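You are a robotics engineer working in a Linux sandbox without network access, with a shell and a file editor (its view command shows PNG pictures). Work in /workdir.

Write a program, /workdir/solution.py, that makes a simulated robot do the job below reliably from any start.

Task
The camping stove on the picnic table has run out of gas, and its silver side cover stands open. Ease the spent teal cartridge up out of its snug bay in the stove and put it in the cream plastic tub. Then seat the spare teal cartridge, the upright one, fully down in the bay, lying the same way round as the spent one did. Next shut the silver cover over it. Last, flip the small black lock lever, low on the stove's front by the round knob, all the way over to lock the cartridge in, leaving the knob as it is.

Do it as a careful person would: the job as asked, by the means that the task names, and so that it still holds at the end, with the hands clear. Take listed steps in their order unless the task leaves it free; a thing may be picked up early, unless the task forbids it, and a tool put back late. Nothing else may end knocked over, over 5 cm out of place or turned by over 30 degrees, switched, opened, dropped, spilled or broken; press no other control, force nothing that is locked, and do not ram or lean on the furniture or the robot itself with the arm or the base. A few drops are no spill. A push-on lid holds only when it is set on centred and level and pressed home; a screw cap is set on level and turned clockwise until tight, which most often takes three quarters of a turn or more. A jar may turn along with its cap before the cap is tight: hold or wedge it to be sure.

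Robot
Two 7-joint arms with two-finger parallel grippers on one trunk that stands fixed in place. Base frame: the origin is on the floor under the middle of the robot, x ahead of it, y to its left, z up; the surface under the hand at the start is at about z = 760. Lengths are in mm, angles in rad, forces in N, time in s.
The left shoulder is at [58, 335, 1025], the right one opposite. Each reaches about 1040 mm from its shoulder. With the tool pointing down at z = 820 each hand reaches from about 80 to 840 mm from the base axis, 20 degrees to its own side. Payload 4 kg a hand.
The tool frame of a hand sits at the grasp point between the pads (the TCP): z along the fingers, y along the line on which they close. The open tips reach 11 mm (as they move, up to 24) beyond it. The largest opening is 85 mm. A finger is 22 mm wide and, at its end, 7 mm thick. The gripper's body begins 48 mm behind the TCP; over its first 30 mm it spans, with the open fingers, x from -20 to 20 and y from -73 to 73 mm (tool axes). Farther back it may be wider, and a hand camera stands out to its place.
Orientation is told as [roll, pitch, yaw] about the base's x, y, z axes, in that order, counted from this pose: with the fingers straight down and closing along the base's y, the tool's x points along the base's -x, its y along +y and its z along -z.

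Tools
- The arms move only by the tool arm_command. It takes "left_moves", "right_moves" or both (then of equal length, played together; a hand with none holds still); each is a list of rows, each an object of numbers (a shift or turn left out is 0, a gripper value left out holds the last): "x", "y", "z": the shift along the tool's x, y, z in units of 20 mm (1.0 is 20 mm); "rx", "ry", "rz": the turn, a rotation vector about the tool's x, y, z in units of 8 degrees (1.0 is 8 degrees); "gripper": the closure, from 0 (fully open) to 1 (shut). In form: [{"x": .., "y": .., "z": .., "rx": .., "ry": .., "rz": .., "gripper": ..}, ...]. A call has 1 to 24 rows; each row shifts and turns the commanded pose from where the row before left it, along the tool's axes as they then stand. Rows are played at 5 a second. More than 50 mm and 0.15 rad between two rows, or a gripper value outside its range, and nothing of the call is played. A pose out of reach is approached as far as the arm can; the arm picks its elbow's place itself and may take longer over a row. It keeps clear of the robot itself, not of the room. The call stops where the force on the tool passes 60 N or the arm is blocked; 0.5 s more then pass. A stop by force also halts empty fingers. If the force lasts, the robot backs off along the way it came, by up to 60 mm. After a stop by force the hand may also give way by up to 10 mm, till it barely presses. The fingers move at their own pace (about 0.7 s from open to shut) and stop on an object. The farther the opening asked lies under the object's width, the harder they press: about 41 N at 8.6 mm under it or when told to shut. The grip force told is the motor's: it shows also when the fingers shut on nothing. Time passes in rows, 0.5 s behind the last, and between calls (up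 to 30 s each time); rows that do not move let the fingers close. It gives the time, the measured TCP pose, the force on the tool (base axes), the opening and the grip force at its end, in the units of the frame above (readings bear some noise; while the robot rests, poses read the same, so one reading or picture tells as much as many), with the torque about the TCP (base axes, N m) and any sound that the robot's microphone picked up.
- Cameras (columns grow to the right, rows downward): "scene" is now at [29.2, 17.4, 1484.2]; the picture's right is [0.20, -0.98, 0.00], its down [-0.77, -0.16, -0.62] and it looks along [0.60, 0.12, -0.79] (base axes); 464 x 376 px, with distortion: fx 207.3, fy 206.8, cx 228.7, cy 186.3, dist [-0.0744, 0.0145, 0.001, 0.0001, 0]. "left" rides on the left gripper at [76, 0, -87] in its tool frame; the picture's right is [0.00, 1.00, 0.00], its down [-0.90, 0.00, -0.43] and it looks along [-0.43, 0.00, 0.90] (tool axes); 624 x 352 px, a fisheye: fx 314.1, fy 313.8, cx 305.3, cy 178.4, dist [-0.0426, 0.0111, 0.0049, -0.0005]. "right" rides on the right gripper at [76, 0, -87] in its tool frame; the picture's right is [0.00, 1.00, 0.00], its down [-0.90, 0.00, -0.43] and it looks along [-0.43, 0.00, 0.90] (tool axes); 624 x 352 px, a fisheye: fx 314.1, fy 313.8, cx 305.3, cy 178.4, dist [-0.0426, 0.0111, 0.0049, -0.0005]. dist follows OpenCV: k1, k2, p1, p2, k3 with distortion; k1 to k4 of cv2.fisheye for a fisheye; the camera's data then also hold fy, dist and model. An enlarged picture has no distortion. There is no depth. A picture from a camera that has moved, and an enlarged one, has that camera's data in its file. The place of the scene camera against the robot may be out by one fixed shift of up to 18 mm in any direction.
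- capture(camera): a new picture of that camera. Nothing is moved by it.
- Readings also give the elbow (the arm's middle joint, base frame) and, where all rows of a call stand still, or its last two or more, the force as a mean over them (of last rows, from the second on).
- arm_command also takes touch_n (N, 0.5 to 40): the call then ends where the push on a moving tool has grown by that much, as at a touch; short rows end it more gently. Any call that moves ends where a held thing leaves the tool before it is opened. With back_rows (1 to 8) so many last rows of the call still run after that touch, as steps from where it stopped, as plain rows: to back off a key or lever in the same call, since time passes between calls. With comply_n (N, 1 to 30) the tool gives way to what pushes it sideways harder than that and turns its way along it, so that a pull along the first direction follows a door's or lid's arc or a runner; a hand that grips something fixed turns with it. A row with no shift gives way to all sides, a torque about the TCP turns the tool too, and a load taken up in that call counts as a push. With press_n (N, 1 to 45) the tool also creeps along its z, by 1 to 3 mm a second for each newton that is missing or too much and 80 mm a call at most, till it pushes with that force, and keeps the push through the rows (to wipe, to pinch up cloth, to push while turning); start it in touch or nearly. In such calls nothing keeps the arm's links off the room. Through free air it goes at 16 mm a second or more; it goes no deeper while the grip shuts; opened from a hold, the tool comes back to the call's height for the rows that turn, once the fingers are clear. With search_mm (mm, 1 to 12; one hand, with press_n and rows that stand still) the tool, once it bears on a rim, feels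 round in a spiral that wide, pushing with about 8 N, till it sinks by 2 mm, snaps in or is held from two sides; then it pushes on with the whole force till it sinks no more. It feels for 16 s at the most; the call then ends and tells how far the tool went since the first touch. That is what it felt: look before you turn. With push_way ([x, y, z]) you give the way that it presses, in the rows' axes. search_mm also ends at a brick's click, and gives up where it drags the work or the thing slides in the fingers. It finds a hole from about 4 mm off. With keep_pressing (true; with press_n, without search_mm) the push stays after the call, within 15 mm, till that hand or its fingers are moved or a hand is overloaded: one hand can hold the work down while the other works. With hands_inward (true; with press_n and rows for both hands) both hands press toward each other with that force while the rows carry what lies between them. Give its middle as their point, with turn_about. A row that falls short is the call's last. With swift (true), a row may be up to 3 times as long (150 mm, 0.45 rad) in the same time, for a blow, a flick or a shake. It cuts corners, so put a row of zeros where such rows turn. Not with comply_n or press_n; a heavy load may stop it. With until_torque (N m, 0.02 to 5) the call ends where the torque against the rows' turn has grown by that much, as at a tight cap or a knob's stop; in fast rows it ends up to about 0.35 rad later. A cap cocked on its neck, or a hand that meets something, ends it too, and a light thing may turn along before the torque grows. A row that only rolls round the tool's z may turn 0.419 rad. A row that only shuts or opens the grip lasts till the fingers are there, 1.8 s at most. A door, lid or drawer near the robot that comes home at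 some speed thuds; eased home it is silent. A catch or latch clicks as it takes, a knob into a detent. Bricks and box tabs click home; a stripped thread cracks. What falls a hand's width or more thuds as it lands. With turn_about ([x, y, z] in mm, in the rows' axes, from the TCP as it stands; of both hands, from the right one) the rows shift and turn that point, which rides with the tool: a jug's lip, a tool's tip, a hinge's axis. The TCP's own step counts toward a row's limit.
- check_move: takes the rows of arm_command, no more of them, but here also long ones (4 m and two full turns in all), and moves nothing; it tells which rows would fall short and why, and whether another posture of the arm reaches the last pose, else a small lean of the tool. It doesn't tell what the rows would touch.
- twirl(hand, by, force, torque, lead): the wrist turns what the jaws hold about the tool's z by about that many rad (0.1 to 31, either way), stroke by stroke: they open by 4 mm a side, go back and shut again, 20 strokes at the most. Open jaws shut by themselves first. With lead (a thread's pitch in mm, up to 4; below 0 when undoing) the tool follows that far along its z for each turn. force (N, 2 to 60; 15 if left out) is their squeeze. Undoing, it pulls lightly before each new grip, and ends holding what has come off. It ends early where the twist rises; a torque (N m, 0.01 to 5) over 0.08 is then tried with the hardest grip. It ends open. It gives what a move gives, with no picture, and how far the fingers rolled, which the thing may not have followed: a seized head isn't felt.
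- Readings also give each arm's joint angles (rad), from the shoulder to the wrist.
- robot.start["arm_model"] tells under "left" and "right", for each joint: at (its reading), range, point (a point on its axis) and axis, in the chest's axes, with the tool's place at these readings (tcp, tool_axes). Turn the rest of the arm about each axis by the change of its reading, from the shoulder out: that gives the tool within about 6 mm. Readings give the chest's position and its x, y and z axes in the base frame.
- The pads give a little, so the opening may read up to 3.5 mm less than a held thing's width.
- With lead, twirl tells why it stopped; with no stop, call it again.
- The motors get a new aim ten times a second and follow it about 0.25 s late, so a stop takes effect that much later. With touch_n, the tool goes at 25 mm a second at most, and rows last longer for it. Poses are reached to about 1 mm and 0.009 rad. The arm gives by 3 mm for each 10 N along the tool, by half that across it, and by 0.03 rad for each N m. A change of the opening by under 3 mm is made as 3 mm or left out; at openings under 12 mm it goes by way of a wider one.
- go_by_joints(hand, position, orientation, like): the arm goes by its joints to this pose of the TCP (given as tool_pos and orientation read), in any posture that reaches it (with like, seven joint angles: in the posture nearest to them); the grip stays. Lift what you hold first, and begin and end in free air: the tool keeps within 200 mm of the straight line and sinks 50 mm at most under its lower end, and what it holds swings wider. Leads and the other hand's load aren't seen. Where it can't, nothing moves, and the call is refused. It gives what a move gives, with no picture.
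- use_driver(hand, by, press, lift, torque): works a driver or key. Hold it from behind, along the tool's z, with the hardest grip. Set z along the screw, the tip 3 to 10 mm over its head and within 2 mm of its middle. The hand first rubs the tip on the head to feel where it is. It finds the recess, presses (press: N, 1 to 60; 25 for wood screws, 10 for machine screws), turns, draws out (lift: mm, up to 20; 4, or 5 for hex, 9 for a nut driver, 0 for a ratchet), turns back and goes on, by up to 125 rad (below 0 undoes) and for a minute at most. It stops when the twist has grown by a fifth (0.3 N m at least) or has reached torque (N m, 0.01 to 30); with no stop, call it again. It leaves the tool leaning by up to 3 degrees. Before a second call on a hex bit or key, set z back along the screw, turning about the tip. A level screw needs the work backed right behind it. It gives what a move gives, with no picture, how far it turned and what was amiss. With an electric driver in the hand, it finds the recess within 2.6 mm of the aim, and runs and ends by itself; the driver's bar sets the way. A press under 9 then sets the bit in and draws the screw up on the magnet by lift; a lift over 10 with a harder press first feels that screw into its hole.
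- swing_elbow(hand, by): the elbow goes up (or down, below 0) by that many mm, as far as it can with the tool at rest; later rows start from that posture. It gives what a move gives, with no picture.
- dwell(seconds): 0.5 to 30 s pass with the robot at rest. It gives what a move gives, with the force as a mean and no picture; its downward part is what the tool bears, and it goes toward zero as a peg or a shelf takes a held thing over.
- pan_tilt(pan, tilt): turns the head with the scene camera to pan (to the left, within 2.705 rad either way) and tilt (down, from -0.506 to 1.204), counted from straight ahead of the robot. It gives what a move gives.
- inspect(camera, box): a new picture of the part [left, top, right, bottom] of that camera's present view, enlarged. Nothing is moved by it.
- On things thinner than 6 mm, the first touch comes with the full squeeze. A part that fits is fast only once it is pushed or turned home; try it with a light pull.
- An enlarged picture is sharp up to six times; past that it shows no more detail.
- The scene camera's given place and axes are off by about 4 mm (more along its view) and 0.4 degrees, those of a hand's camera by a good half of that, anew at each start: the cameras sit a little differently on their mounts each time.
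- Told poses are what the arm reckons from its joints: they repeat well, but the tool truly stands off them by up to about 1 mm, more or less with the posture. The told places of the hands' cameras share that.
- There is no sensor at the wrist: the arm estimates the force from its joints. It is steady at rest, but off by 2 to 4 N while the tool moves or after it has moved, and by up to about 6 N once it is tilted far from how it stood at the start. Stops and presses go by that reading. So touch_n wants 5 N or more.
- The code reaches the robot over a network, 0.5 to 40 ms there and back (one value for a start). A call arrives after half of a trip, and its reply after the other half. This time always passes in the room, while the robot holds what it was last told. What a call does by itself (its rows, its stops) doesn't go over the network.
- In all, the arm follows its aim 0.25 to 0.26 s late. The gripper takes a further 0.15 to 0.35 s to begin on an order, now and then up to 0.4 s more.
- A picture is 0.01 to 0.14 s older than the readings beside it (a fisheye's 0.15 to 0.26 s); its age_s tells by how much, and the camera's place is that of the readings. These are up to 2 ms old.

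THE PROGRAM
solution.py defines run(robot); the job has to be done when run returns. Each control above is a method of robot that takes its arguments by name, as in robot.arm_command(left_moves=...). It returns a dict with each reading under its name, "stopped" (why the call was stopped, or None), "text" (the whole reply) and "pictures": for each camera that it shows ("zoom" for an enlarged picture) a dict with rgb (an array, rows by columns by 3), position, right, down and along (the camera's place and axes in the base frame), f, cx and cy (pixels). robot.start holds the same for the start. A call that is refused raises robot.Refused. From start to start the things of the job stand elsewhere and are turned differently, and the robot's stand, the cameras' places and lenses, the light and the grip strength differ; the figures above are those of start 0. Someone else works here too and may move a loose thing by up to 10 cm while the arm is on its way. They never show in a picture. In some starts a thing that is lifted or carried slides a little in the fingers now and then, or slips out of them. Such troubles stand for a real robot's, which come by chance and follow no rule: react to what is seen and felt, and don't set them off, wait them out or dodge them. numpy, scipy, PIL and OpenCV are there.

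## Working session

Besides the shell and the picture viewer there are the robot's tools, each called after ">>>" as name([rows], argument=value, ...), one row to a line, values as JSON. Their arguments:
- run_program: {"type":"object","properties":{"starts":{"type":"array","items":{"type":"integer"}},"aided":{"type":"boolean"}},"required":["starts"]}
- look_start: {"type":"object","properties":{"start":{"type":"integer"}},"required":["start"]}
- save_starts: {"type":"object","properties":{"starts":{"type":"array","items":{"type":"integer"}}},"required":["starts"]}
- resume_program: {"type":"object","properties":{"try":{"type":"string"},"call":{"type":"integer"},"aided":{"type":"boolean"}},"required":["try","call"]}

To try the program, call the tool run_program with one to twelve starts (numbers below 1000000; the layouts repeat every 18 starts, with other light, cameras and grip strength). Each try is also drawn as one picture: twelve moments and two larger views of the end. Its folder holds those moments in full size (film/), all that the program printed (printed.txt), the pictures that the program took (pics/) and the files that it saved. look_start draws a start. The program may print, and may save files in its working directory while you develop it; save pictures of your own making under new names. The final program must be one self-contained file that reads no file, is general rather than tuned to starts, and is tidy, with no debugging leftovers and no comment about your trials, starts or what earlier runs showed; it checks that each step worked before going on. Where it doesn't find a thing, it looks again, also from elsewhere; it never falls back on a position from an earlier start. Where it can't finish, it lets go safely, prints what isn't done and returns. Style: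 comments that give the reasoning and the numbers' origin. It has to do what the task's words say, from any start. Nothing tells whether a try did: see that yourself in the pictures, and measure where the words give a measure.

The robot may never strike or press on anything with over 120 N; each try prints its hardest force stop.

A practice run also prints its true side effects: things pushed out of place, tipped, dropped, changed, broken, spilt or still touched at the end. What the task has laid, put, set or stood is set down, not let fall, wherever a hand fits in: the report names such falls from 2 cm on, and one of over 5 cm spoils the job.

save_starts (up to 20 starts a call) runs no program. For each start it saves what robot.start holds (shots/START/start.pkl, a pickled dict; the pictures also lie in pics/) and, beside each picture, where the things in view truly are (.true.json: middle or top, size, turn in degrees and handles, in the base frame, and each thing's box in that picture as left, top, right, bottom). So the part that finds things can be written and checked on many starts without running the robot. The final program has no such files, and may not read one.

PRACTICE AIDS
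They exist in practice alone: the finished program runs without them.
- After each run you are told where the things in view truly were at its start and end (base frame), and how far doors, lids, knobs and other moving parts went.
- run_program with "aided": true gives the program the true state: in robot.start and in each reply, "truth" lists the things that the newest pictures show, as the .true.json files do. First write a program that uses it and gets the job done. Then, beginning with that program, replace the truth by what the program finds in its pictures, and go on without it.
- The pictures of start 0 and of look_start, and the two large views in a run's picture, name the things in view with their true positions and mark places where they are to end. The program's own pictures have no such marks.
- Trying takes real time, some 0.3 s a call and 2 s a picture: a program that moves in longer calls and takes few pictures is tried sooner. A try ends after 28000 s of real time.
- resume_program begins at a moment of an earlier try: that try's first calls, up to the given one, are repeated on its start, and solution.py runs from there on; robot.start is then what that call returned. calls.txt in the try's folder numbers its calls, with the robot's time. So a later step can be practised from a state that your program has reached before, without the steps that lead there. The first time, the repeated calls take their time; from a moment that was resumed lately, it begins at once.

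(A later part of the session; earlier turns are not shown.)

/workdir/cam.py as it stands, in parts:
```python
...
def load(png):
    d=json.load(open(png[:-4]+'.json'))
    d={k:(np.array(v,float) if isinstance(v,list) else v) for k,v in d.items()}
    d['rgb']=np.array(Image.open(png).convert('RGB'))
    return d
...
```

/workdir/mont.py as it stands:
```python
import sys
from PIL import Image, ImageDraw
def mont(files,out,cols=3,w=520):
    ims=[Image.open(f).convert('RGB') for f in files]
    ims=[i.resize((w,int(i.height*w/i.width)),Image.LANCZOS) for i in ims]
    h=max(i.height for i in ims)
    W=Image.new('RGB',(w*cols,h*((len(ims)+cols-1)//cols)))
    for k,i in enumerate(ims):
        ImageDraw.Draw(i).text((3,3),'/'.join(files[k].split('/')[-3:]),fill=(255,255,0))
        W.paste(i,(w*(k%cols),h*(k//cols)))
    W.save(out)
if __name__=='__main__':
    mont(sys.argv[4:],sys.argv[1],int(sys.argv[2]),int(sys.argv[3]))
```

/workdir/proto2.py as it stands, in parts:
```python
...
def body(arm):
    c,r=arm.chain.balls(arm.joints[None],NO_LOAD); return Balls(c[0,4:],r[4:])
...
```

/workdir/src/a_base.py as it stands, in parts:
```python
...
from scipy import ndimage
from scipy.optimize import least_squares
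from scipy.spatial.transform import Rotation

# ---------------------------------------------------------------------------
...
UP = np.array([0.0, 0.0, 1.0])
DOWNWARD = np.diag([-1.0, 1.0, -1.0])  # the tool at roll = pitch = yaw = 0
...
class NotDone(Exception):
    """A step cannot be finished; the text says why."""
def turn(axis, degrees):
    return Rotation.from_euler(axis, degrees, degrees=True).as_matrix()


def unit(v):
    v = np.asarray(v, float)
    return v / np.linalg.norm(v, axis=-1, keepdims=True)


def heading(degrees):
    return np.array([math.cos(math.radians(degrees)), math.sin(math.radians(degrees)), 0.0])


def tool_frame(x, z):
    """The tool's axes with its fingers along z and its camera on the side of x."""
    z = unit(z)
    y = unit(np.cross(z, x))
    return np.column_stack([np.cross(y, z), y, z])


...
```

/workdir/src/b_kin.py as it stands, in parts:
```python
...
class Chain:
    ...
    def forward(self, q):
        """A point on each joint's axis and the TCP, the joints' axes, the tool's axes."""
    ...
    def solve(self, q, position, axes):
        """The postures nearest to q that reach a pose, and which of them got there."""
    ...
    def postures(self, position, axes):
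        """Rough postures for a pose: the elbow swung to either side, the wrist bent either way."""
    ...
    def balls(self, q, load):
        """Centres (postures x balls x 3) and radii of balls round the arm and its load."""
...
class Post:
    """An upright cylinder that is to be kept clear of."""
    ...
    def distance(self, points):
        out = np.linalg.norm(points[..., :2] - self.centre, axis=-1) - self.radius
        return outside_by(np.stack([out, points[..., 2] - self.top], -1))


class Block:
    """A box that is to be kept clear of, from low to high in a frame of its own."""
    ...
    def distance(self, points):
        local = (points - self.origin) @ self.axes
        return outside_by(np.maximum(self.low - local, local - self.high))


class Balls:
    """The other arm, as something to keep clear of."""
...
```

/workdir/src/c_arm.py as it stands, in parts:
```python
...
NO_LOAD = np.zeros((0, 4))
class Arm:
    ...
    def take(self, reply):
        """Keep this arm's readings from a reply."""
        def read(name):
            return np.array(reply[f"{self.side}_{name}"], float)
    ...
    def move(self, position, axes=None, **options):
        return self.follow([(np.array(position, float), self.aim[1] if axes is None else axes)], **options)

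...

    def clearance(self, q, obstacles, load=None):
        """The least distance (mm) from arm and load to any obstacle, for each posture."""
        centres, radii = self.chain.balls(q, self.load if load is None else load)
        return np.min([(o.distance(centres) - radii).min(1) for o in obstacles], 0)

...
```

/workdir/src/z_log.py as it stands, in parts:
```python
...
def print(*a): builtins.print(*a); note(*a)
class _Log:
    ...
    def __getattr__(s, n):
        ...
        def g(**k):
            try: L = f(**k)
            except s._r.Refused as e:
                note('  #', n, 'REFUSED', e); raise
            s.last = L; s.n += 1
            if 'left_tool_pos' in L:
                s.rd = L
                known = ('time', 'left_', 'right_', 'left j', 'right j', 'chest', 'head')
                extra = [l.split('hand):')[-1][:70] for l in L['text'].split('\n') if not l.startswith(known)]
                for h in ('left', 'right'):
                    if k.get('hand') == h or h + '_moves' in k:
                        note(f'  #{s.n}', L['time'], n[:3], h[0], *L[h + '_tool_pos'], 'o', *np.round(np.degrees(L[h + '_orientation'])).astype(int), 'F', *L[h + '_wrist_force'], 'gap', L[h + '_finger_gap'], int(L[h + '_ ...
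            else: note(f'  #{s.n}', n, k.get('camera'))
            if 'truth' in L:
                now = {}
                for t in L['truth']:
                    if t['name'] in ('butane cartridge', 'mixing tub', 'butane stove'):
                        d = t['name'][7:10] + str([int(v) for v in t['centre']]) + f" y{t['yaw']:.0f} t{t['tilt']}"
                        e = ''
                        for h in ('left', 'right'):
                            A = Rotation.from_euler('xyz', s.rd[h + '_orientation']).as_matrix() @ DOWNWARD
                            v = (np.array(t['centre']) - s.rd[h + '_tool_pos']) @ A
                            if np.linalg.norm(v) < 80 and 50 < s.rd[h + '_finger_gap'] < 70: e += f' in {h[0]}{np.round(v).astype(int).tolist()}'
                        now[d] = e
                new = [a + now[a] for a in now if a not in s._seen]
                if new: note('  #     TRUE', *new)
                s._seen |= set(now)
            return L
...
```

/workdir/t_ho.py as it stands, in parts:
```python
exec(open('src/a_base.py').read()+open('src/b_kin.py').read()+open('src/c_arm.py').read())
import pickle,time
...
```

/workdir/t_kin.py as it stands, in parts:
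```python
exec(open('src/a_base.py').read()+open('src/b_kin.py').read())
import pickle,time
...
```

View /workdir/v/a.png

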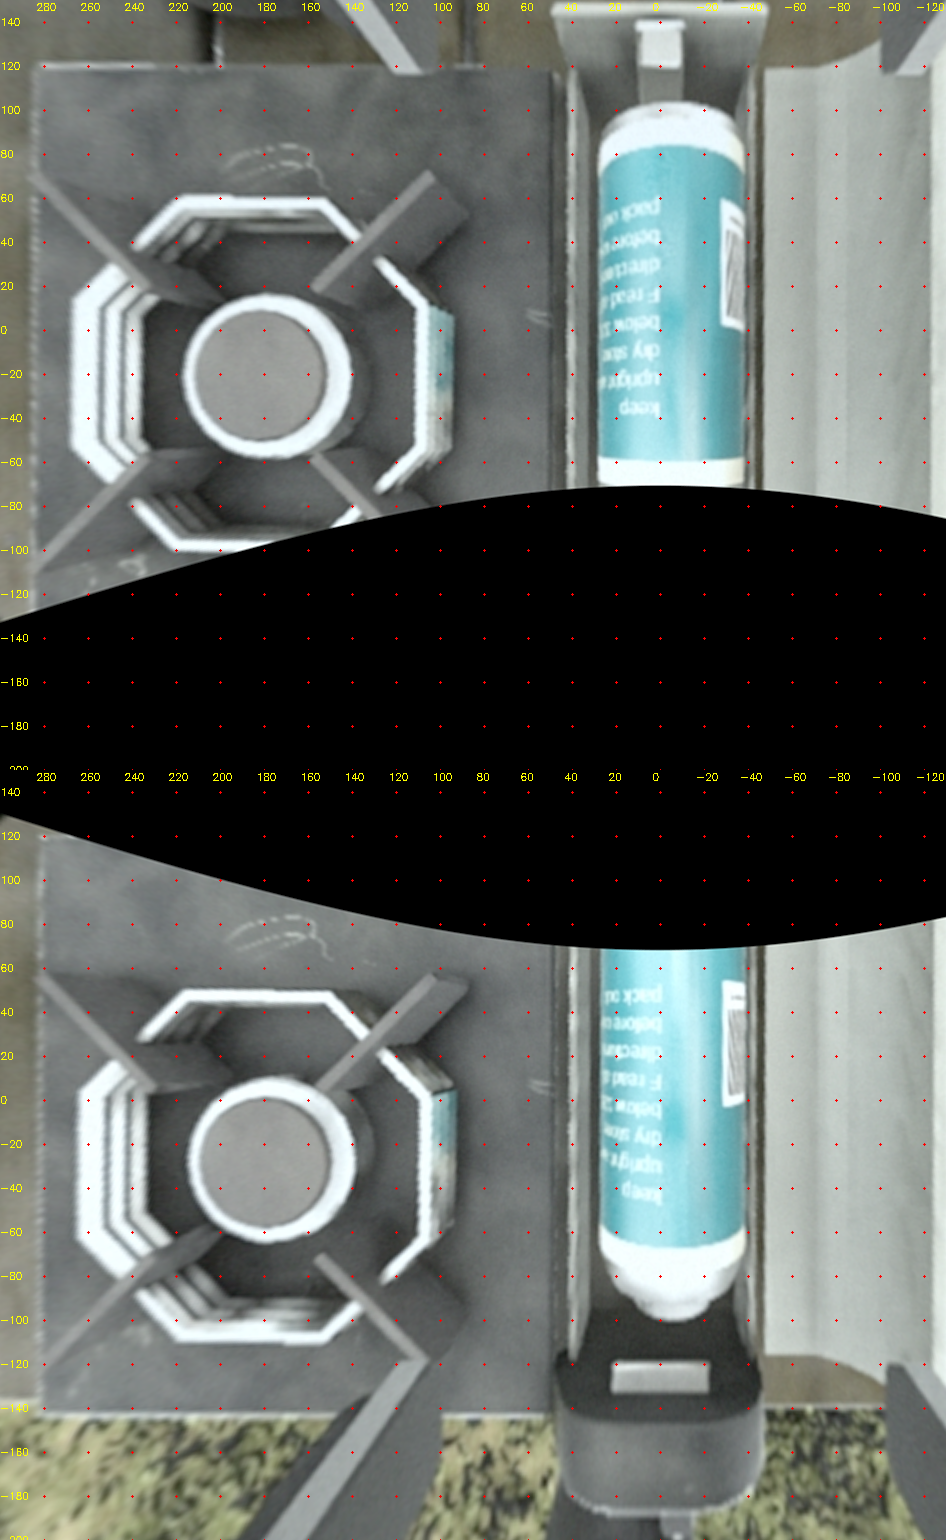

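```bash
cd /workdir; python - <<'EOF'
import re
s=open('src/a_base.py').read()
s=s.replace("from scipy.optimize import least_squares\n","from scipy.optimize import least_squares\nfrom scipy.sparse.csgraph import dijkstra\n")
s=s.replace('''def unit(v):''','''def turn_about(axis, degrees):
    return Rotation.from_rotvec(np.radians(degrees) * unit(axis)).as_matrix()


def unit(v):''')
open('src/a_base.py','w').write(s)

s=open('src/c_arm.py').read()
a=s.index("    def clearance(")
s=s[:a]+'''    def body(self, q=None):
        """This arm as an obstacle for the other one."""
        centres, radii = self.chain.balls((self.joints if q is None else q)[None], NO_LOAD)
        return Balls(centres[0], radii)

    def room(self, q, obstacles):
        """How far (mm) each ball is from the nearest obstacle in each posture, and the balls' radii."""
        centres, radii = self.chain.balls(q, self.load)
        return np.min([o.distance(centres) for o in obstacles], 0) - radii, radii

    def clearance(self, q, obstacles):
        return self.room(q, obstacles)[0].min(1)

    def rate(self, poses, obstacles):
        """Postures for the first of a row of poses, with marks for how well they serve all."""
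        q = self.chain.postures(*poses[0])
        if not len(q):
            return q, np.zeros(0)
        first, good = self.chain.solve(q, *poses[0])
        q, slack, room = first, np.inf, np.inf
        for pose in poses:
            q, reached = self.chain.solve(q, *pose)
            good &= reached
            slack = np.minimum(slack, self.chain.slack(q))
            gaps, radii = self.room(q, obstacles)
            room = np.minimum(room, (gaps / radii).min(1))
        good &= (slack > 0.1) & (room > 0)
        # Half a radian to the limits is plenty, and so is a ball's own radius of room:
        # fingers have to come near things, elbows do not. Beyond that, short ways win.
        marks = (np.minimum(slack / 0.5, 1) + np.minimum(room, 1)
                 - 0.1 * np.linalg.norm(first - self.joints, axis=1))
        return first[good], marks[good]

    def route(self, goal, obstacles):
        """Postures that lead to the goal with 25 mm of room, or as much as both ends have."""
        ends = np.array([self.joints, goal])
        wanted = min(25.0, self.clearance(ends, obstacles).min() - 3)
        # Detours may pass through postures scattered round the direct way.
        scatter = np.random.default_rng(0).normal(0, 0.3, (1200, 7))
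        vias = np.linspace(*ends, len(scatter)) + scatter
        vias = vias[(self.chain.slack(vias) > 0.15) & (self.clearance(vias, obstacles) > wanted + 15)]
        nodes = np.vstack([ends, vias[::len(vias) // 150 + 1]])
        lengths = np.linalg.norm(nodes[:, None] - nodes, axis=2) + 0.2
        # Only the legs of the shortest way are tested; blocked ones are struck out.
        for _ in range(400):
            before = dijkstra(lengths, indices=0, return_predecessors=True)[1]
            if before[1] < 0:
                break
            way = [1]
            while way[0] != 0:
                way.insert(0, before[way[0]])
            blocked = [(a, b) for a, b in zip(way, way[1:])
                       if self.clearance(np.linspace(nodes[a], nodes[b], 30), obstacles).min() < wanted]
            if not blocked:
                return nodes[way[1:]]
            for a, b in blocked:
                lengths[a, b] = lengths[b, a] = 0
        return None

    def legs(self, start, end):
        """Split a swing so that no leg strays further from its chord than go_by_joints allows."""
        path = self.chain.forward(np.linspace(start, end, 15))[0][:, 7]
        strays = np.linalg.norm(path - np.linspace(path[0], path[-1], 15), axis=1).max()
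        if strays < 120 and path[:, 2].min() > min(path[0, 2], path[-1, 2]) - 30:
            return [end]
        middle = (start + end) / 2
        return self.legs(start, middle) + self.legs(middle, end)

    def swing(self, corners):
        """Go by joints from posture to posture, till done or stopped."""
        for corner in corners:
            for posture in self.legs(self.joints, corner):
                points, _, tool = self.chain.forward(posture[None])
                self.take(self.robot.go_by_joints(
                    hand=self.side, position=points[0, 7].tolist(), like=posture.tolist(),
                    orientation=Rotation.from_matrix(tool[0] @ DOWNWARD).as_euler("xyz").tolist()))
                self.aim = self.position, self.axes
                if self.stopped:
                    return

    def travel(self, options, obstacles, on_the_way=()):
        """Go to the first pose of the best option, and give that option's key.

        options maps a key to a row of poses that the arm is to go through next.
        on_the_way are further obstacles, which those poses may touch.
        """
        rated = [(mark, key, q) for key, poses in options.items()
                 for q, mark in zip(*self.rate(poses, obstacles))]
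        for _, key, q in sorted(rated, key=lambda entry: -entry[0])[:8]:
            corners = self.route(q, [*obstacles, *on_the_way])
            if corners is None:
                continue
            try:
                self.swing(corners)
            except self.robot.Refused:  # the robot would come too near itself
                continue
            return key
        raise NotDone(f"the {self.side} arm finds no free way")
'''
open('src/c_arm.py','w').write(s)

s=open('src/z_log.py').read()
s=s.replace("            if 'truth' in L:\n","""            if n in ('capture', 'inspect'):
                import pickle
                pickle.dump(dict(pic=list(L['pictures'].values())[0], camera=k['camera'], kind=n, truth=L.get('truth'), rd={a: b for a, b in s.rd.items() if a.startswith(('left_', 'right_'))}), open(f'obs_{s.n:03d}.pkl', 'wb'))
            if 'truth' in L:
""")
open('src/z_log.py','w').write(s)
EOF
cat > proto5.py <<'EOF'
def things(reply):
    T={}
    for t in reply['truth']:
        n=t['name']
        if n=='butane cartridge': n+='_up' if t['tilt']<45 else '_lying'
        T.setdefault(n,[]).append(np.array(t.get('centre',[0,0,0])))
    return T
def px(p,P):
    d=P-np.array(p['position']); z=d@np.array(p['along'])
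    return np.array([p['cx']+p['f']*(d@np.array(p['right']))/z,p['cy']+p['f']*(d@np.array(p['down']))/z])
def run(robot):
    L,R=Arm(robot,'left'),Arm(robot,'right')
    far=[Block([250,-900,600],[2000,900,980]),Post([0,0],45,1600)]
    for A,s in ((L,1),(R,-1)):
        q=A.joints.copy()
        A.travel({y:[(np.array([330.,620*s,1150]),turn('z',y)@DOWNWARD)] for y in range(0,360,30)},far)
    r=robot.capture(camera='scene'); T=things(r); p=r['pictures']['scene']
    S=T['butane stove'][0]*[1,1,0]; o=S+[14,-120,0]
    tub=T['mixing tub'][0]; sp=T['butane cartridge_up'][0]
    for P,h in ((tub,50),(sp,45),(S+[0,0,820],70)):
        u=px(p,P); robot.inspect(camera='scene',box=[int(max(0,u[0]-h)),int(max(0,u[1]-h)),int(u[0]+h),int(u[1]+h)])
    base=[Block([-140,-165,700],[140,165,810],S),Post(S+[0,45,0],100,855),Post(S+[282,101,0],122,951),Block([250,-900,600],[2000,900,760]),Block([-150,-420,850],[130,420,900]),Post([0,0],45,1600),Block([-140,-170,700],[-100,-75,851],S),Block([-110,-235,700],[140,-165,886],S),Post(tub,86,885)]
    F=tool_frame([1,0,0],-UP)
    R.travel({0:[(o+[-50,0,1010],DOWNWARD)]},base); robot.capture(camera='right')
    R.travel({0:[(o+[25,0,1010],F)]},base); robot.capture(camera='right')
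    T40=turn('x',35)
    R.move(o+[25,0,850]+T40@[0,0,200],T40@F); robot.capture(camera='right')
    def poses(az):
        d=-UP*math.sin(math.radians(35))+heading(az)*math.cos(math.radians(35)); A=tool_frame(UP,d)
        g=sp*[1,1,0]+(760+108)*UP-10*d
        return [(g-120*d,A),(g,A)]
    az=L.travel({az:poses(az) for az in range(-105,106,15)},base+[R.body()],[Post(sp,33,951)])
    robot.capture(camera='left')
    L.move(poses(az)[1][0]-60*L.aim[1][:,2]); robot.capture(camera='left')
    print(az,L.joints,R.joints)
EOF
cat src/a_base.py src/b_kin.py src/c_arm.py proto5.py src/z_log.py > solution.py; python -c "import solution"; rm -f log.txt
```

```text
(no output)
```

>>> run_program(starts=[7,8,9,10,11,12,13,14,15,16,17,18], aided=true)

```text
start 7: the program crashed; ended at 6 s after 3 calls; force stops 0; side effects: none; picture: runs/012_start7/film.png
truly, at the start (base frame, mm): butane cartridge middle [504.0, -53.0, 809.0], turned -90.0 degrees; mixing tub middle [458.0, 379.0, 823.0], turned 123.0 degrees; butane cartridge middle [720.0, 418.0, 851.0], turned -70.0 degrees; cartridge bay top [507.0, -48.0, 776.0], turned -90.0 degrees; cartridge cover middle [508.0, -137.0, 847.0], turned to 115.0 degrees (shut 0.0, open 115.0); cartridge lock lever middle [339.0, -9.0, 802.0], turned to 0.0 degrees (shut 0.0, open 50.0); stove knob middle [344.0, -55.0, 816.0], turned to 0.0 degrees (shut 0.0, open 160.0); cartridge clamp middle [622.0, -48.0, 816.0], slid to 0.0 (shut 0.0, open 43.0); butane stove middle [493.0, 72.0, 807.0], turned -90.0 degrees; pot lid middle [775.0, 173.0, 927.0], turned -135.0 degrees
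truly, at the end (base frame, mm): butane cartridge middle [504.0, -53.0, 809.0], turned -90.0 degrees; mixing tub middle [458.0, 379.0, 823.0], turned 123.0 degrees; butane cartridge middle [720.0, 418.0, 851.0], turned -70.0 degrees; cartridge bay top [507.0, -48.0, 776.0], turned -90.0 degrees; cartridge cover middle [508.0, -137.0, 847.0], turned to 115.0 degrees (shut 0.0, open 115.0); cartridge lock lever middle [339.0, -9.0, 802.0], turned to 0.0 degrees (shut 0.0, open 50.0)
truly, parts that move: cartridge cover turns from 0 (shut) to 115 (open) degrees: 115 at the start, 115 to 115 on the way, 115 at the end; cartridge lock lever turns from 0 (shut) to 50 (open) degrees: 0 at the start, 0 to 0 on the way, 0 at the end; stove knob turns from 0 (shut) to 160 (open) degrees: 0 at the start, 0 to 0 on the way, 0 at the end; cartridge clamp slides from 0 (shut) to 43 (open) mm: 0 at the start, 0 to 0 on the way, 0 at the end
Traceback (most recent call last):
  File "solution.py", line 423, in run
    _run(_Log(robot))
    ~~~~^^^^^^^^^^^^^
  File "solution.py", line 358, in run
    S=T['butane stove'][0]*[1,1,0]; o=S+[14,-120,0]
      ~^^^^^^^^^^^^^^^^
KeyError: 'butane stove'

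start 8: the program crashed; ended at 7 s after 4 calls; force stops 0; side effects: none; picture: runs/012_start8/film.png
truly, at the start (base frame, mm): butane cartridge middle [454.0, 42.0, 809.0], turned -90.0 degrees; mixing tub middle [400.0, 588.0, 823.0], turned -22.0 degrees; butane cartridge middle [670.0, 513.0, 851.0], turned -70.0 degrees; cartridge bay top [457.0, 47.0, 776.0], turned -90.0 degrees; cartridge cover middle [458.0, -42.0, 847.0], turned to 115.0 degrees (shut 0.0, open 115.0); cartridge lock lever middle [289.0, 86.0, 802.0], turned to 0.0 degrees (shut 0.0, open 50.0); stove knob middle [294.0, 40.0, 816.0], turned to 0.0 degrees (shut 0.0, open 160.0); cartridge clamp middle [572.0, 47.0, 816.0], slid to 0.0 (shut 0.0, open 43.0); butane stove middle [443.0, 167.0, 807.0], turned -90.0 degrees; pot lid middle [725.0, 268.0, 927.0], turned -135.0 degrees
truly, at the end (base frame, mm): butane cartridge middle [454.0, 42.0, 809.0], turned -90.0 degrees; mixing tub middle [400.0, 588.0, 823.0], turned -22.0 degrees; butane cartridge middle [670.0, 513.0, 851.0], turned -70.0 degrees; cartridge bay top [457.0, 47.0, 776.0], turned -90.0 degrees; cartridge cover middle [458.0, -42.0, 847.0], turned to 115.0 degrees (shut 0.0, open 115.0); cartridge lock lever middle [289.0, 86.0, 802.0], turned to 0.0 degrees (shut 0.0, open 50.0)
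truly, parts that move: cartridge cover turns from 0 (shut) to 115 (open) degrees: 115 at the start, 115 to 115 on the way, 115 at the end; cartridge lock lever turns from 0 (shut) to 50 (open) degrees: 0 at the start, 0 to 0 on the way, 0 at the end; stove knob turns from 0 (shut) to 160 (open) degrees: 0 at the start, 0 to 0 on the way, 0 at the end; cartridge clamp slides from 0 (shut) to 43 (open) mm: 0 at the start, 0 to 0 on the way, 0 at the end
Traceback (most recent call last):
  File "solution.py", line 423, in run
    _run(_Log(robot))
    ~~~~^^^^^^^^^^^^^
  File "solution.py", line 358, in run
    S=T['butane stove'][0]*[1,1,0]; o=S+[14,-120,0]
      ~^^^^^^^^^^^^^^^^
KeyError: 'butane stove'

start 9: the program crashed; ended at 8 s after 3 calls; force stops 0; side effects: none; picture: runs/012_start9/film.png
truly, at the start (base frame, mm): butane cartridge middle [572.0, -191.0, 809.0], turned -90.0 degrees; mixing tub middle [625.0, 498.0, 823.0], turned 52.0 degrees; butane cartridge middle [767.0, 310.0, 851.0], turned 65.0 degrees; cartridge bay top [575.0, -186.0, 776.0], turned -90.0 degrees; cartridge cover middle [576.0, -275.0, 847.0], turned to 115.0 degrees (shut 0.0, open 115.0); cartridge lock lever middle [407.0, -147.0, 802.0], turned to 0.0 degrees (shut 0.0, open 50.0); stove knob middle [412.0, -193.0, 816.0], turned to 0.0 degrees (shut 0.0, open 160.0); butane stove middle [561.0, -66.0, 807.0], turned -90.0 degrees; cartridge clamp middle [690.0, -186.0, 816.0], slid to 0.0 (shut 0.0, open 43.0)
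truly, at the end (base frame, mm): butane cartridge middle [572.0, -191.0, 809.0], turned -90.0 degrees; mixing tub middle [625.0, 498.0, 823.0], turned 52.0 degrees; butane cartridge middle [767.0, 310.0, 851.0], turned 65.0 degrees; cartridge bay top [575.0, -186.0, 776.0], turned -90.0 degrees; cartridge cover middle [576.0, -275.0, 847.0], turned to 115.0 degrees (shut 0.0, open 115.0); cartridge lock lever middle [407.0, -147.0, 802.0], turned to 0.0 degrees (shut 0.0, open 50.0)
truly, parts that move: cartridge cover turns from 0 (shut) to 115 (open) degrees: 115 at the start, 115 to 115 on the way, 115 at the end; cartridge lock lever turns from 0 (shut) to 50 (open) degrees: 0 at the start, 0 to 0 on the way, 0 at the end; stove knob turns from 0 (shut) to 160 (open) degrees: 0 at the start, 0 to 0 on the way, 0 at the end; cartridge clamp slides from 0 (shut) to 43 (open) mm: 0 at the start, 0 to 0 on the way, 0 at the end
Traceback (most recent call last):
  File "solution.py", line 423, in run
    _run(_Log(robot))
    ~~~~^^^^^^^^^^^^^
  File "solution.py", line 358, in run
    S=T['butane stove'][0]*[1,1,0]; o=S+[14,-120,0]
      ~^^^^^^^^^^^^^^^^
KeyError: 'butane stove'

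start 10: the program crashed; ended at 8 s after 4 calls; force stops 0; side effects: none; picture: runs/012_start10/film.png
truly, at the start (base frame, mm): butane cartridge middle [454.0, -20.0, 809.0], turned -90.0 degrees; mixing tub middle [428.0, 510.0, 823.0], turned -34.0 degrees; butane cartridge middle [670.0, 451.0, 851.0], turned -70.0 degrees; cartridge bay top [457.0, -15.0, 776.0], turned -90.0 degrees; cartridge cover middle [458.0, -104.0, 847.0], turned to 115.0 degrees (shut 0.0, open 115.0); cartridge lock lever middle [289.0, 24.0, 802.0], turned to 0.0 degrees (shut 0.0, open 50.0); stove knob middle [294.0, -22.0, 816.0], turned to 0.0 degrees (shut 0.0, open 160.0); cartridge clamp middle [572.0, -15.0, 816.0], slid to 0.0 (shut 0.0, open 43.0); butane stove middle [443.0, 105.0, 807.0], turned -90.0 degrees; pot lid middle [725.0, 206.0, 927.0], turned -135.0 degrees; camp pot middle [725.0, 206.0, 835.0], turned -45.0 degrees
truly, at the end (base frame, mm): butane cartridge middle [454.0, -20.0, 809.0], turned -90.0 degrees; mixing tub middle [428.0, 510.0, 823.0], turned -34.0 degrees; butane cartridge middle [670.0, 451.0, 851.0], turned -70.0 degrees; cartridge bay top [457.0, -15.0, 776.0], turned -90.0 degrees; cartridge cover middle [458.0, -104.0, 847.0], turned to 115.0 degrees (shut 0.0, open 115.0); cartridge lock lever middle [289.0, 24.0, 802.0], turned to 0.0 degrees (shut 0.0, open 50.0)
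truly, parts that move: cartridge cover turns from 0 (shut) to 115 (open) degrees: 115 at the start, 115 to 115 on the way, 115 at the end; cartridge lock lever turns from 0 (shut) to 50 (open) degrees: 0 at the start, 0 to 0 on the way, 0 at the end; stove knob turns from 0 (shut) to 160 (open) degrees: 0 at the start, 0 to 0 on the way, 0 at the end; cartridge clamp slides from 0 (shut) to 43 (open) mm: 0 at the start, 0 to 0 on the way, 0 at the end
Traceback (most recent call last):
  File "solution.py", line 423, in run
    _run(_Log(robot))
    ~~~~^^^^^^^^^^^^^
  File "solution.py", line 358, in run
    S=T['butane stove'][0]*[1,1,0]; o=S+[14,-120,0]
      ~^^^^^^^^^^^^^^^^
KeyError: 'butane stove'

start 11: the program crashed; ended at 7 s after 3 calls; force stops 0; side effects: none; picture: runs/012_start11/film.png
truly, at the start (base frame, mm): butane cartridge middle [554.0, -48.0, 809.0], turned -90.0 degrees; mixing tub middle [585.0, 481.0, 823.0], turned -138.0 degrees; butane cartridge middle [770.0, 423.0, 851.0], turned -70.0 degrees; cartridge bay top [557.0, -43.0, 776.0], turned -90.0 degrees; cartridge cover middle [558.0, -132.0, 847.0], turned to 115.0 degrees (shut 0.0, open 115.0); cartridge lock lever middle [389.0, -4.0, 802.0], turned to 0.0 degrees (shut 0.0, open 50.0); stove knob middle [394.0, -50.0, 816.0], turned to 0.0 degrees (shut 0.0, open 160.0); butane stove middle [543.0, 77.0, 807.0], turned -90.0 degrees; pot lid middle [825.0, 178.0, 927.0], turned -135.0 degrees; cartridge clamp middle [672.0, -43.0, 816.0], slid to 0.0 (shut 0.0, open 43.0)
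truly, at the end (base frame, mm): butane cartridge middle [554.0, -48.0, 809.0], turned -90.0 degrees; mixing tub middle [585.0, 481.0, 823.0], turned -138.0 degrees; butane cartridge middle [770.0, 423.0, 851.0], turned -70.0 degrees; cartridge bay top [557.0, -43.0, 776.0], turned -90.0 degrees; cartridge cover middle [558.0, -132.0, 847.0], turned to 115.0 degrees (shut 0.0, open 115.0); cartridge lock lever middle [389.0, -4.0, 802.0], turned to 0.0 degrees (shut 0.0, open 50.0)
truly, parts that move: cartridge cover turns from 0 (shut) to 115 (open) degrees: 115 at the start, 115 to 115 on the way, 115 at the end; cartridge lock lever turns from 0 (shut) to 50 (open) degrees: 0 at the start, 0 to 0 on the way, 0 at the end; stove knob turns from 0 (shut) to 160 (open) degrees: 0 at the start, 0 to 0 on the way, 0 at the end; cartridge clamp slides from 0 (shut) to 43 (open) mm: 0 at the start, 0 to 0 on the way, 0 at the end
Traceback (most recent call last):
  File "solution.py", line 423, in run
    _run(_Log(robot))
    ~~~~^^^^^^^^^^^^^
  File "solution.py", line 358, in run
    S=T['butane stove'][0]*[1,1,0]; o=S+[14,-120,0]
      ~^^^^^^^^^^^^^^^^
KeyError: 'butane stove'

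start 12: the program crashed; ended at 6 s after 3 calls; force stops 0; side effects: none; picture: runs/012_start12/film.png
truly, at the start (base frame, mm): butane cartridge middle [504.0, -5.0, 809.0], turned -90.0 degrees; mixing tub middle [499.0, 527.0, 823.0], turned -165.0 degrees; butane cartridge middle [720.0, 466.0, 851.0], turned -70.0 degrees; cartridge bay top [507.0, 0.0, 776.0], turned -90.0 degrees; cartridge cover middle [508.0, -89.0, 847.0], turned to 115.0 degrees (shut 0.0, open 115.0); cartridge lock lever middle [339.0, 39.0, 802.0], turned to 0.0 degrees (shut 0.0, open 50.0); stove knob middle [344.0, -7.0, 816.0], turned to 0.0 degrees (shut 0.0, open 160.0); cartridge clamp middle [622.0, 0.0, 816.0], slid to 0.0 (shut 0.0, open 43.0); butane stove middle [493.0, 120.0, 807.0], turned -90.0 degrees; pot lid middle [775.0, 221.0, 927.0], turned -135.0 degrees
truly, at the end (base frame, mm): butane cartridge middle [504.0, -5.0, 809.0], turned -90.0 degrees; mixing tub middle [499.0, 527.0, 823.0], turned -165.0 degrees; butane cartridge middle [720.0, 466.0, 851.0], turned -70.0 degrees; cartridge bay top [507.0, 0.0, 776.0], turned -90.0 degrees; cartridge cover middle [508.0, -89.0, 847.0], turned to 115.0 degrees (shut 0.0, open 115.0); cartridge lock lever middle [339.0, 39.0, 802.0], turned to 0.0 degrees (shut 0.0, open 50.0)
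truly, parts that move: cartridge cover turns from 0 (shut) to 115 (open) degrees: 115 at the start, 115 to 115 on the way, 115 at the end; cartridge lock lever turns from 0 (shut) to 50 (open) degrees: 0 at the start, 0 to 0 on the way, 0 at the end; stove knob turns from 0 (shut) to 160 (open) degrees: 0 at the start, 0 to 0 on the way, 0 at the end; cartridge clamp slides from 0 (shut) to 43 (open) mm: 0 at the start, 0 to 0 on the way, 0 at the end
Traceback (most recent call last):
  File "solution.py", line 423, in run
    _run(_Log(robot))
    ~~~~^^^^^^^^^^^^^
  File "solution.py", line 358, in run
    S=T['butane stove'][0]*[1,1,0]; o=S+[14,-120,0]
      ~^^^^^^^^^^^^^^^^
KeyError: 'butane stove'

start 13: the program crashed; ended at 7 s after 3 calls; force stops 0; side effects: none; picture: runs/012_start13/film.png
truly, at the start (base frame, mm): butane cartridge middle [541.0, -141.0, 809.0], turned -90.0 degrees; mixing tub middle [542.0, 252.0, 823.0], turned -179.0 degrees; butane cartridge middle [741.0, 370.0, 851.0], turned -26.0 degrees; cartridge bay top [544.0, -136.0, 776.0], turned -90.0 degrees; cartridge cover middle [545.0, -225.0, 847.0], turned to 115.0 degrees (shut 0.0, open 115.0); cartridge lock lever middle [376.0, -97.0, 802.0], turned to 0.0 degrees (shut 0.0, open 50.0); stove knob middle [381.0, -143.0, 816.0], turned to 0.0 degrees (shut 0.0, open 160.0); cartridge clamp middle [659.0, -136.0, 816.0], slid to 0.0 (shut 0.0, open 43.0); butane stove middle [530.0, -16.0, 807.0], turned -90.0 degrees
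truly, at the end (base frame, mm): butane cartridge middle [541.0, -141.0, 809.0], turned -90.0 degrees; mixing tub middle [542.0, 252.0, 823.0], turned -179.0 degrees; butane cartridge middle [741.0, 370.0, 851.0], turned -26.0 degrees; cartridge bay top [544.0, -136.0, 776.0], turned -90.0 degrees; cartridge cover middle [545.0, -225.0, 847.0], turned to 115.0 degrees (shut 0.0, open 115.0); cartridge lock lever middle [376.0, -97.0, 802.0], turned to 0.0 degrees (shut 0.0, open 50.0)
truly, parts that move: cartridge cover turns from 0 (shut) to 115 (open) degrees: 115 at the start, 115 to 115 on the way, 115 at the end; cartridge lock lever turns from 0 (shut) to 50 (open) degrees: 0 at the start, 0 to 0 on the way, 0 at the end; stove knob turns from 0 (shut) to 160 (open) degrees: 0 at the start, 0 to 0 on the way, 0 at the end; cartridge clamp slides from 0 (shut) to 43 (open) mm: 0 at the start, 0 to 0 on the way, 0 at the end
Traceback (most recent call last):
  File "solution.py", line 423, in run
    _run(_Log(robot))
    ~~~~^^^^^^^^^^^^^
  File "solution.py", line 358, in run
    S=T['butane stove'][0]*[1,1,0]; o=S+[14,-120,0]
      ~^^^^^^^^^^^^^^^^
KeyError: 'butane stove'

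start 14: the program crashed; ended at 11 s after 4 calls; force stops 0; side effects: none; picture: runs/012_start14/film.png
truly, at the start (base frame, mm): butane cartridge middle [504.0, 34.0, 809.0], turned -90.0 degrees; mixing tub middle [495.0, 592.0, 823.0], turned 168.0 degrees; butane cartridge middle [720.0, 505.0, 851.0], turned -70.0 degrees; cartridge cover middle [508.0, -50.0, 847.0], turned to 115.0 degrees (shut 0.0, open 115.0); cartridge lock lever middle [339.0, 78.0, 802.0], turned to 0.0 degrees (shut 0.0, open 50.0); stove knob middle [344.0, 32.0, 816.0], turned to 0.0 degrees (shut 0.0, open 160.0); cartridge clamp middle [622.0, 39.0, 816.0], slid to 0.0 (shut 0.0, open 43.0); butane stove middle [493.0, 159.0, 807.0], turned -90.0 degrees
truly, at the end (base frame, mm): butane cartridge middle [504.0, 34.0, 809.0], turned -90.0 degrees; mixing tub middle [495.0, 592.0, 823.0], turned 168.0 degrees; butane cartridge middle [720.0, 505.0, 851.0], turned -70.0 degrees; cartridge cover middle [508.0, -50.0, 847.0], turned to 115.0 degrees (shut 0.0, open 115.0); cartridge lock lever middle [339.0, 78.0, 802.0], turned to 0.0 degrees (shut 0.0, open 50.0)
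truly, parts that move: cartridge cover turns from 0 (shut) to 115 (open) degrees: 115 at the start, 115 to 115 on the way, 115 at the end; cartridge lock lever turns from 0 (shut) to 50 (open) degrees: 0 at the start, 0 to 0 on the way, 0 at the end; stove knob turns from 0 (shut) to 160 (open) degrees: 0 at the start, 0 to 0 on the way, 0 at the end; cartridge clamp slides from 0 (shut) to 43 (open) mm: 0 at the start, 0 to 0 on the way, 0 at the end
Traceback (most recent call last):
  File "solution.py", line 423, in run
    _run(_Log(robot))
    ~~~~^^^^^^^^^^^^^
  File "solution.py", line 358, in run
    S=T['butane stove'][0]*[1,1,0]; o=S+[14,-120,0]
      ~^^^^^^^^^^^^^^^^
KeyError: 'butane stove'

start 15: the program crashed; ended at 8 s after 3 calls; force stops 0; side effects: none; picture: runs/012_start15/film.png
truly, at the start (base frame, mm): butane cartridge middle [504.0, -75.0, 809.0], turned -90.0 degrees; mixing tub middle [484.0, 381.0, 823.0], turned 32.0 degrees; butane cartridge middle [720.0, 396.0, 851.0], turned -70.0 degrees; cartridge bay top [507.0, -70.0, 776.0], turned -90.0 degrees; cartridge cover middle [508.0, -159.0, 847.0], turned to 115.0 degrees (shut 0.0, open 115.0); cartridge lock lever middle [339.0, -31.0, 802.0], turned to 0.0 degrees (shut 0.0, open 50.0); stove knob middle [344.0, -77.0, 816.0], turned to 0.0 degrees (shut 0.0, open 160.0); butane stove middle [493.0, 50.0, 807.0], turned -90.0 degrees; pot lid middle [775.0, 151.0, 927.0], turned -135.0 degrees; cartridge clamp middle [622.0, -70.0, 816.0], slid to 0.0 (shut 0.0, open 43.0)
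truly, at the end (base frame, mm): butane cartridge middle [504.0, -75.0, 809.0], turned -90.0 degrees; mixing tub middle [484.0, 381.0, 823.0], turned 32.0 degrees; butane cartridge middle [720.0, 396.0, 851.0], turned -70.0 degrees; cartridge bay top [507.0, -70.0, 776.0], turned -90.0 degrees; cartridge cover middle [508.0, -159.0, 847.0], turned to 115.0 degrees (shut 0.0, open 115.0); cartridge lock lever middle [339.0, -31.0, 802.0], turned to 0.0 degrees (shut 0.0, open 50.0)
truly, parts that move: cartridge cover turns from 0 (shut) to 115 (open) degrees: 115 at the start, 115 to 115 on the way, 115 at the end; cartridge lock lever turns from 0 (shut) to 50 (open) degrees: 0 at the start, 0 to 0 on the way, 0 at the end; stove knob turns from 0 (shut) to 160 (open) degrees: 0 at the start, 0 to 0 on the way, 0 at the end; cartridge clamp slides from 0 (shut) to 43 (open) mm: 0 at the start, 0 to 0 on the way, 0 at the end
Traceback (most recent call last):
  File "solution.py", line 423, in run
    _run(_Log(robot))
    ~~~~^^^^^^^^^^^^^
  File "solution.py", line 358, in run
    S=T['butane stove'][0]*[1,1,0]; o=S+[14,-120,0]
      ~^^^^^^^^^^^^^^^^
KeyError: 'butane stove'

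start 16: the program crashed; ended at 8 s after 4 calls; force stops 0; side effects: none; picture: runs/012_start16/film.png
truly, at the start (base frame, mm): butane cartridge middle [554.0, -13.0, 809.0], turned -90.0 degrees; mixing tub middle [549.0, 407.0, 823.0], turned 38.0 degrees; butane cartridge middle [744.0, 434.0, 851.0], turned 173.0 degrees; cartridge bay top [557.0, -8.0, 776.0], turned -90.0 degrees; cartridge cover middle [558.0, -97.0, 847.0], turned to 115.0 degrees (shut 0.0, open 115.0); cartridge lock lever middle [389.0, 31.0, 802.0], turned to 0.0 degrees (shut 0.0, open 50.0); stove knob middle [394.0, -15.0, 816.0], turned to 0.0 degrees (shut 0.0, open 160.0); butane stove middle [543.0, 112.0, 807.0], turned -90.0 degrees; pot lid middle [825.0, 213.0, 927.0], turned -135.0 degrees; cartridge clamp middle [672.0, -8.0, 816.0], slid to 0.0 (shut 0.0, open 43.0)
truly, at the end (base frame, mm): butane cartridge middle [554.0, -13.0, 809.0], turned -90.0 degrees; mixing tub middle [549.0, 407.0, 823.0], turned 38.0 degrees; butane cartridge middle [744.0, 434.0, 851.0], turned 173.0 degrees; cartridge bay top [557.0, -8.0, 776.0], turned -90.0 degrees; cartridge cover middle [558.0, -97.0, 847.0], turned to 115.0 degrees (shut 0.0, open 115.0); cartridge lock lever middle [389.0, 31.0, 802.0], turned to 0.0 degrees (shut 0.0, open 50.0)
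truly, parts that move: cartridge cover turns from 0 (shut) to 115 (open) degrees: 115 at the start, 115 to 115 on the way, 115 at the end; cartridge lock lever turns from 0 (shut) to 50 (open) degrees: 0 at the start, 0 to 0 on the way, 0 at the end; stove knob turns from 0 (shut) to 160 (open) degrees: 0 at the start, 0 to 0 on the way, 0 at the end; cartridge clamp slides from 0 (shut) to 43 (open) mm: 0 at the start, 0 to 0 on the way, 0 at the end
Traceback (most recent call last):
  File "solution.py", line 423, in run
    _run(_Log(robot))
    ~~~~^^^^^^^^^^^^^
  File "solution.py", line 358, in run
    S=T['butane stove'][0]*[1,1,0]; o=S+[14,-120,0]
      ~^^^^^^^^^^^^^^^^
KeyError: 'butane stove'

start 17: the program crashed; ended at 7 s after 3 calls; force stops 0; side effects: none; picture: runs/012_start17/film.png
truly, at the start (base frame, mm): butane cartridge middle [504.0, -74.0, 809.0], turned -90.0 degrees; mixing tub middle [548.0, 490.0, 823.0], turned -95.0 degrees; butane cartridge middle [736.0, 369.0, 851.0], turned 95.0 degrees; cartridge bay top [507.0, -69.0, 776.0], turned -90.0 degrees; cartridge cover middle [508.0, -158.0, 847.0], turned to 115.0 degrees (shut 0.0, open 115.0); cartridge lock lever middle [339.0, -30.0, 802.0], turned to 0.0 degrees (shut 0.0, open 50.0); stove knob middle [344.0, -76.0, 816.0], turned to 0.0 degrees (shut 0.0, open 160.0); cartridge clamp middle [622.0, -69.0, 816.0], slid to 0.0 (shut 0.0, open 43.0); butane stove middle [493.0, 51.0, 807.0], turned -90.0 degrees; pot lid middle [775.0, 152.0, 927.0], turned -135.0 degrees; camp pot middle [775.0, 152.0, 835.0], turned -45.0 degrees
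truly, at the end (base frame, mm): butane cartridge middle [504.0, -74.0, 809.0], turned -90.0 degrees; mixing tub middle [548.0, 490.0, 823.0], turned -95.0 degrees; butane cartridge middle [736.0, 369.0, 851.0], turned 95.0 degrees; cartridge bay top [507.0, -69.0, 776.0], turned -90.0 degrees; cartridge cover middle [508.0, -158.0, 847.0], turned to 115.0 degrees (shut 0.0, open 115.0); cartridge lock lever middle [339.0, -30.0, 802.0], turned to 0.0 degrees (shut 0.0, open 50.0)
truly, parts that move: cartridge cover turns from 0 (shut) to 115 (open) degrees: 115 at the start, 115 to 115 on the way, 115 at the end; cartridge lock lever turns from 0 (shut) to 50 (open) degrees: 0 at the start, 0 to 0 on the way, 0 at the end; stove knob turns from 0 (shut) to 160 (open) degrees: 0 at the start, 0 to 0 on the way, 0 at the end; cartridge clamp slides from 0 (shut) to 43 (open) mm: 0 at the start, 0 to 0 on the way, 0 at the end
Traceback (most recent call last):
  File "solution.py", line 423, in run
    _run(_Log(robot))
    ~~~~^^^^^^^^^^^^^
  File "solution.py", line 358, in run
    S=T['butane stove'][0]*[1,1,0]; o=S+[14,-120,0]
      ~^^^^^^^^^^^^^^^^
KeyError: 'butane stove'

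start 18: the program crashed; ended at 6 s after 3 calls; force stops 0; side effects: none; picture: runs/012_start18/film.png
truly, at the start (base frame, mm): butane cartridge middle [554.0, -49.0, 809.0], turned -90.0 degrees; mixing tub middle [573.0, 467.0, 823.0], turned 89.0 degrees; butane cartridge middle [770.0, 422.0, 851.0], turned -70.0 degrees; cartridge bay top [557.0, -44.0, 776.0], turned -90.0 degrees; cartridge cover middle [558.0, -133.0, 847.0], turned to 115.0 degrees (shut 0.0, open 115.0); cartridge lock lever middle [389.0, -5.0, 802.0], turned to 0.0 degrees (shut 0.0, open 50.0); stove knob middle [394.0, -51.0, 816.0], turned to 0.0 degrees (shut 0.0, open 160.0); butane stove middle [543.0, 76.0, 807.0], turned -90.0 degrees; cartridge clamp middle [672.0, -44.0, 816.0], slid to 0.0 (shut 0.0, open 43.0); pot lid middle [825.0, 177.0, 927.0], turned -135.0 degrees
truly, at the end (base frame, mm): butane cartridge middle [554.0, -49.0, 809.0], turned -90.0 degrees; mixing tub middle [573.0, 467.0, 823.0], turned 89.0 degrees; butane cartridge middle [770.0, 422.0, 851.0], turned -70.0 degrees; cartridge bay top [557.0, -44.0, 776.0], turned -90.0 degrees; cartridge cover middle [558.0, -133.0, 847.0], turned to 115.0 degrees (shut 0.0, open 115.0); cartridge lock lever middle [389.0, -5.0, 802.0], turned to 0.0 degrees (shut 0.0, open 50.0)
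truly, parts that move: cartridge cover turns from 0 (shut) to 115 (open) degrees: 115 at the start, 115 to 115 on the way, 115 at the end; cartridge lock lever turns from 0 (shut) to 50 (open) degrees: 0 at the start, 0 to 0 on the way, 0 at the end; stove knob turns from 0 (shut) to 160 (open) degrees: 0 at the start, 0 to 0 on the way, 0 at the end; cartridge clamp slides from 0 (shut) to 43 (open) mm: 0 at the start, 0 to 0 on the way, 0 at the end
Traceback (most recent call last):
  File "solution.py", line 423, in run
    _run(_Log(robot))
    ~~~~^^^^^^^^^^^^^
  File "solution.py", line 358, in run
    S=T['butane stove'][0]*[1,1,0]; o=S+[14,-120,0]
      ~^^^^^^^^^^^^^^^^
KeyError: 'butane stove'
```

```bash
cd /workdir; python mont.py v/a.png 2 600 runs/012_start7/pics/*3_scene.png runs/012_start8/pics/00[3-9]_scene.png; cat runs/012_start7/log.txt | cut -c1-200; python -c "
import pickle; d=pickle.load(open('runs/012_start7/obs_003.pkl','rb')); print([t['name'] for t in d['truth']]); print({k:v for k,v in d['pic'].items() if k!='rgb'})"
```

```text
  #1 2.2 go_ l 329.8 620.4 1149.9 o 0 0 90 F 2.6 -5.2 -0.1 gap 85.2 0
  #     TRUE car[504, -53, 809] y-90 t90 tub[458, 379, 823] y123 t0 car[720, 418, 851] y-70 t0 sto[493, 72, 807] y-90 t0
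  #2 5.6 go_ r 329.6 -620.1 1149.7 o 0 0 -90 F 0.3 2.7 2.4 gap 85.2 0
  #3 capture scene
['butane cartridge', 'mixing tub', 'butane cartridge', 'cartridge bay', 'cartridge cover', 'cartridge lock lever']
{'position': array([  25.7,   34.3, 1486.2]), 'right': array([ 0.3867, -0.9222,  0.    ]), 'down': array([-0.713 , -0.299 , -0.6342]), 'along': array([ 0.5849,  0.2452, -0.7732]), 'f': 245.8, 'cx': 228.7, 'cy': 186.3, 'fy': 245.2, 'dist': array([-0.0744,  0.0145,  0.001 ,  0.0001,  0.    ]), 'model': 'radial', 'age_s': 0.054}Traceback (most recent call last):
  File "/workdir/mont.py", line 13, in <module>
    mont(sys.argv[4:],sys.argv[1],int(sys.argv[2]),int(sys.argv[3]))
    ~~~~^^^^^^^^^^^^^^^^^^^^^^^^^^^^^^^^^^^^^^^^^^^^^^^^^^^^^^^^^^^^
  File "/workdir/mont.py", line 4, in mont
    ims=[Image.open(f).convert('RGB') for f in files]
         ~~~~~~~~~~^^^
    fp = builtins.open(filename, "rb")
FileNotFoundError: [Errno 2] No such file or directory: 'runs/012_start7/pics/*3_scene.png'
```

View /workdir/v/a.png

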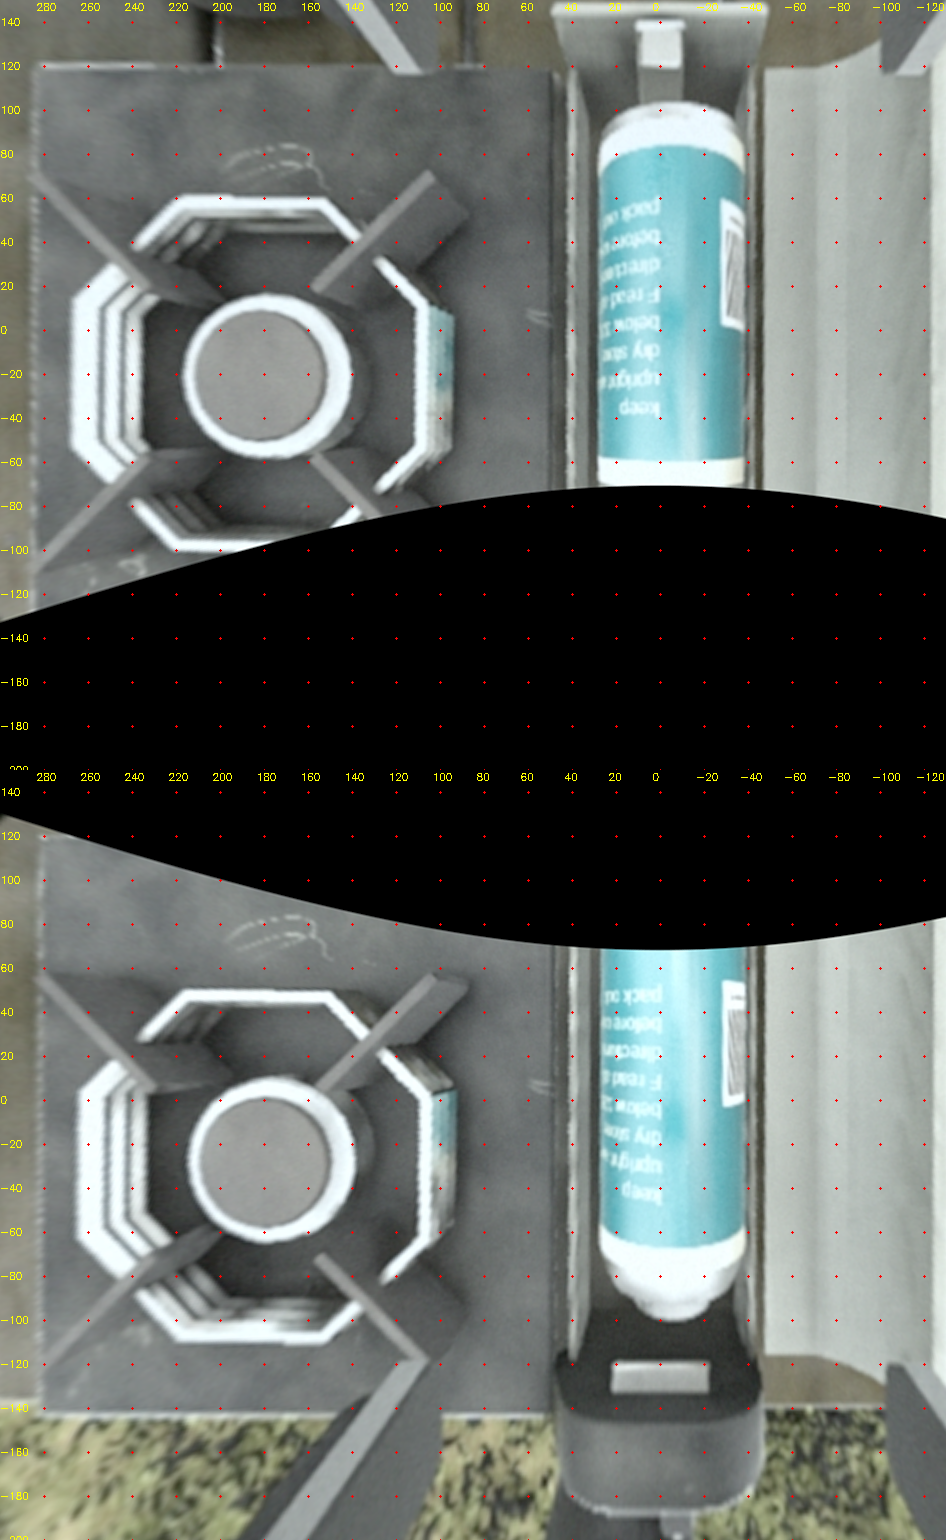

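```bash
cd /workdir; sed -i "s/T=things(r); p=r/T=things(robot.start); T.update(things(r)); p=r/" proto5.py; cat src/a_base.py src/b_kin.py src/c_arm.py proto5.py src/z_log.py > solution.py; rm -rf runs/012_*/film
```

```text
(no output)
```

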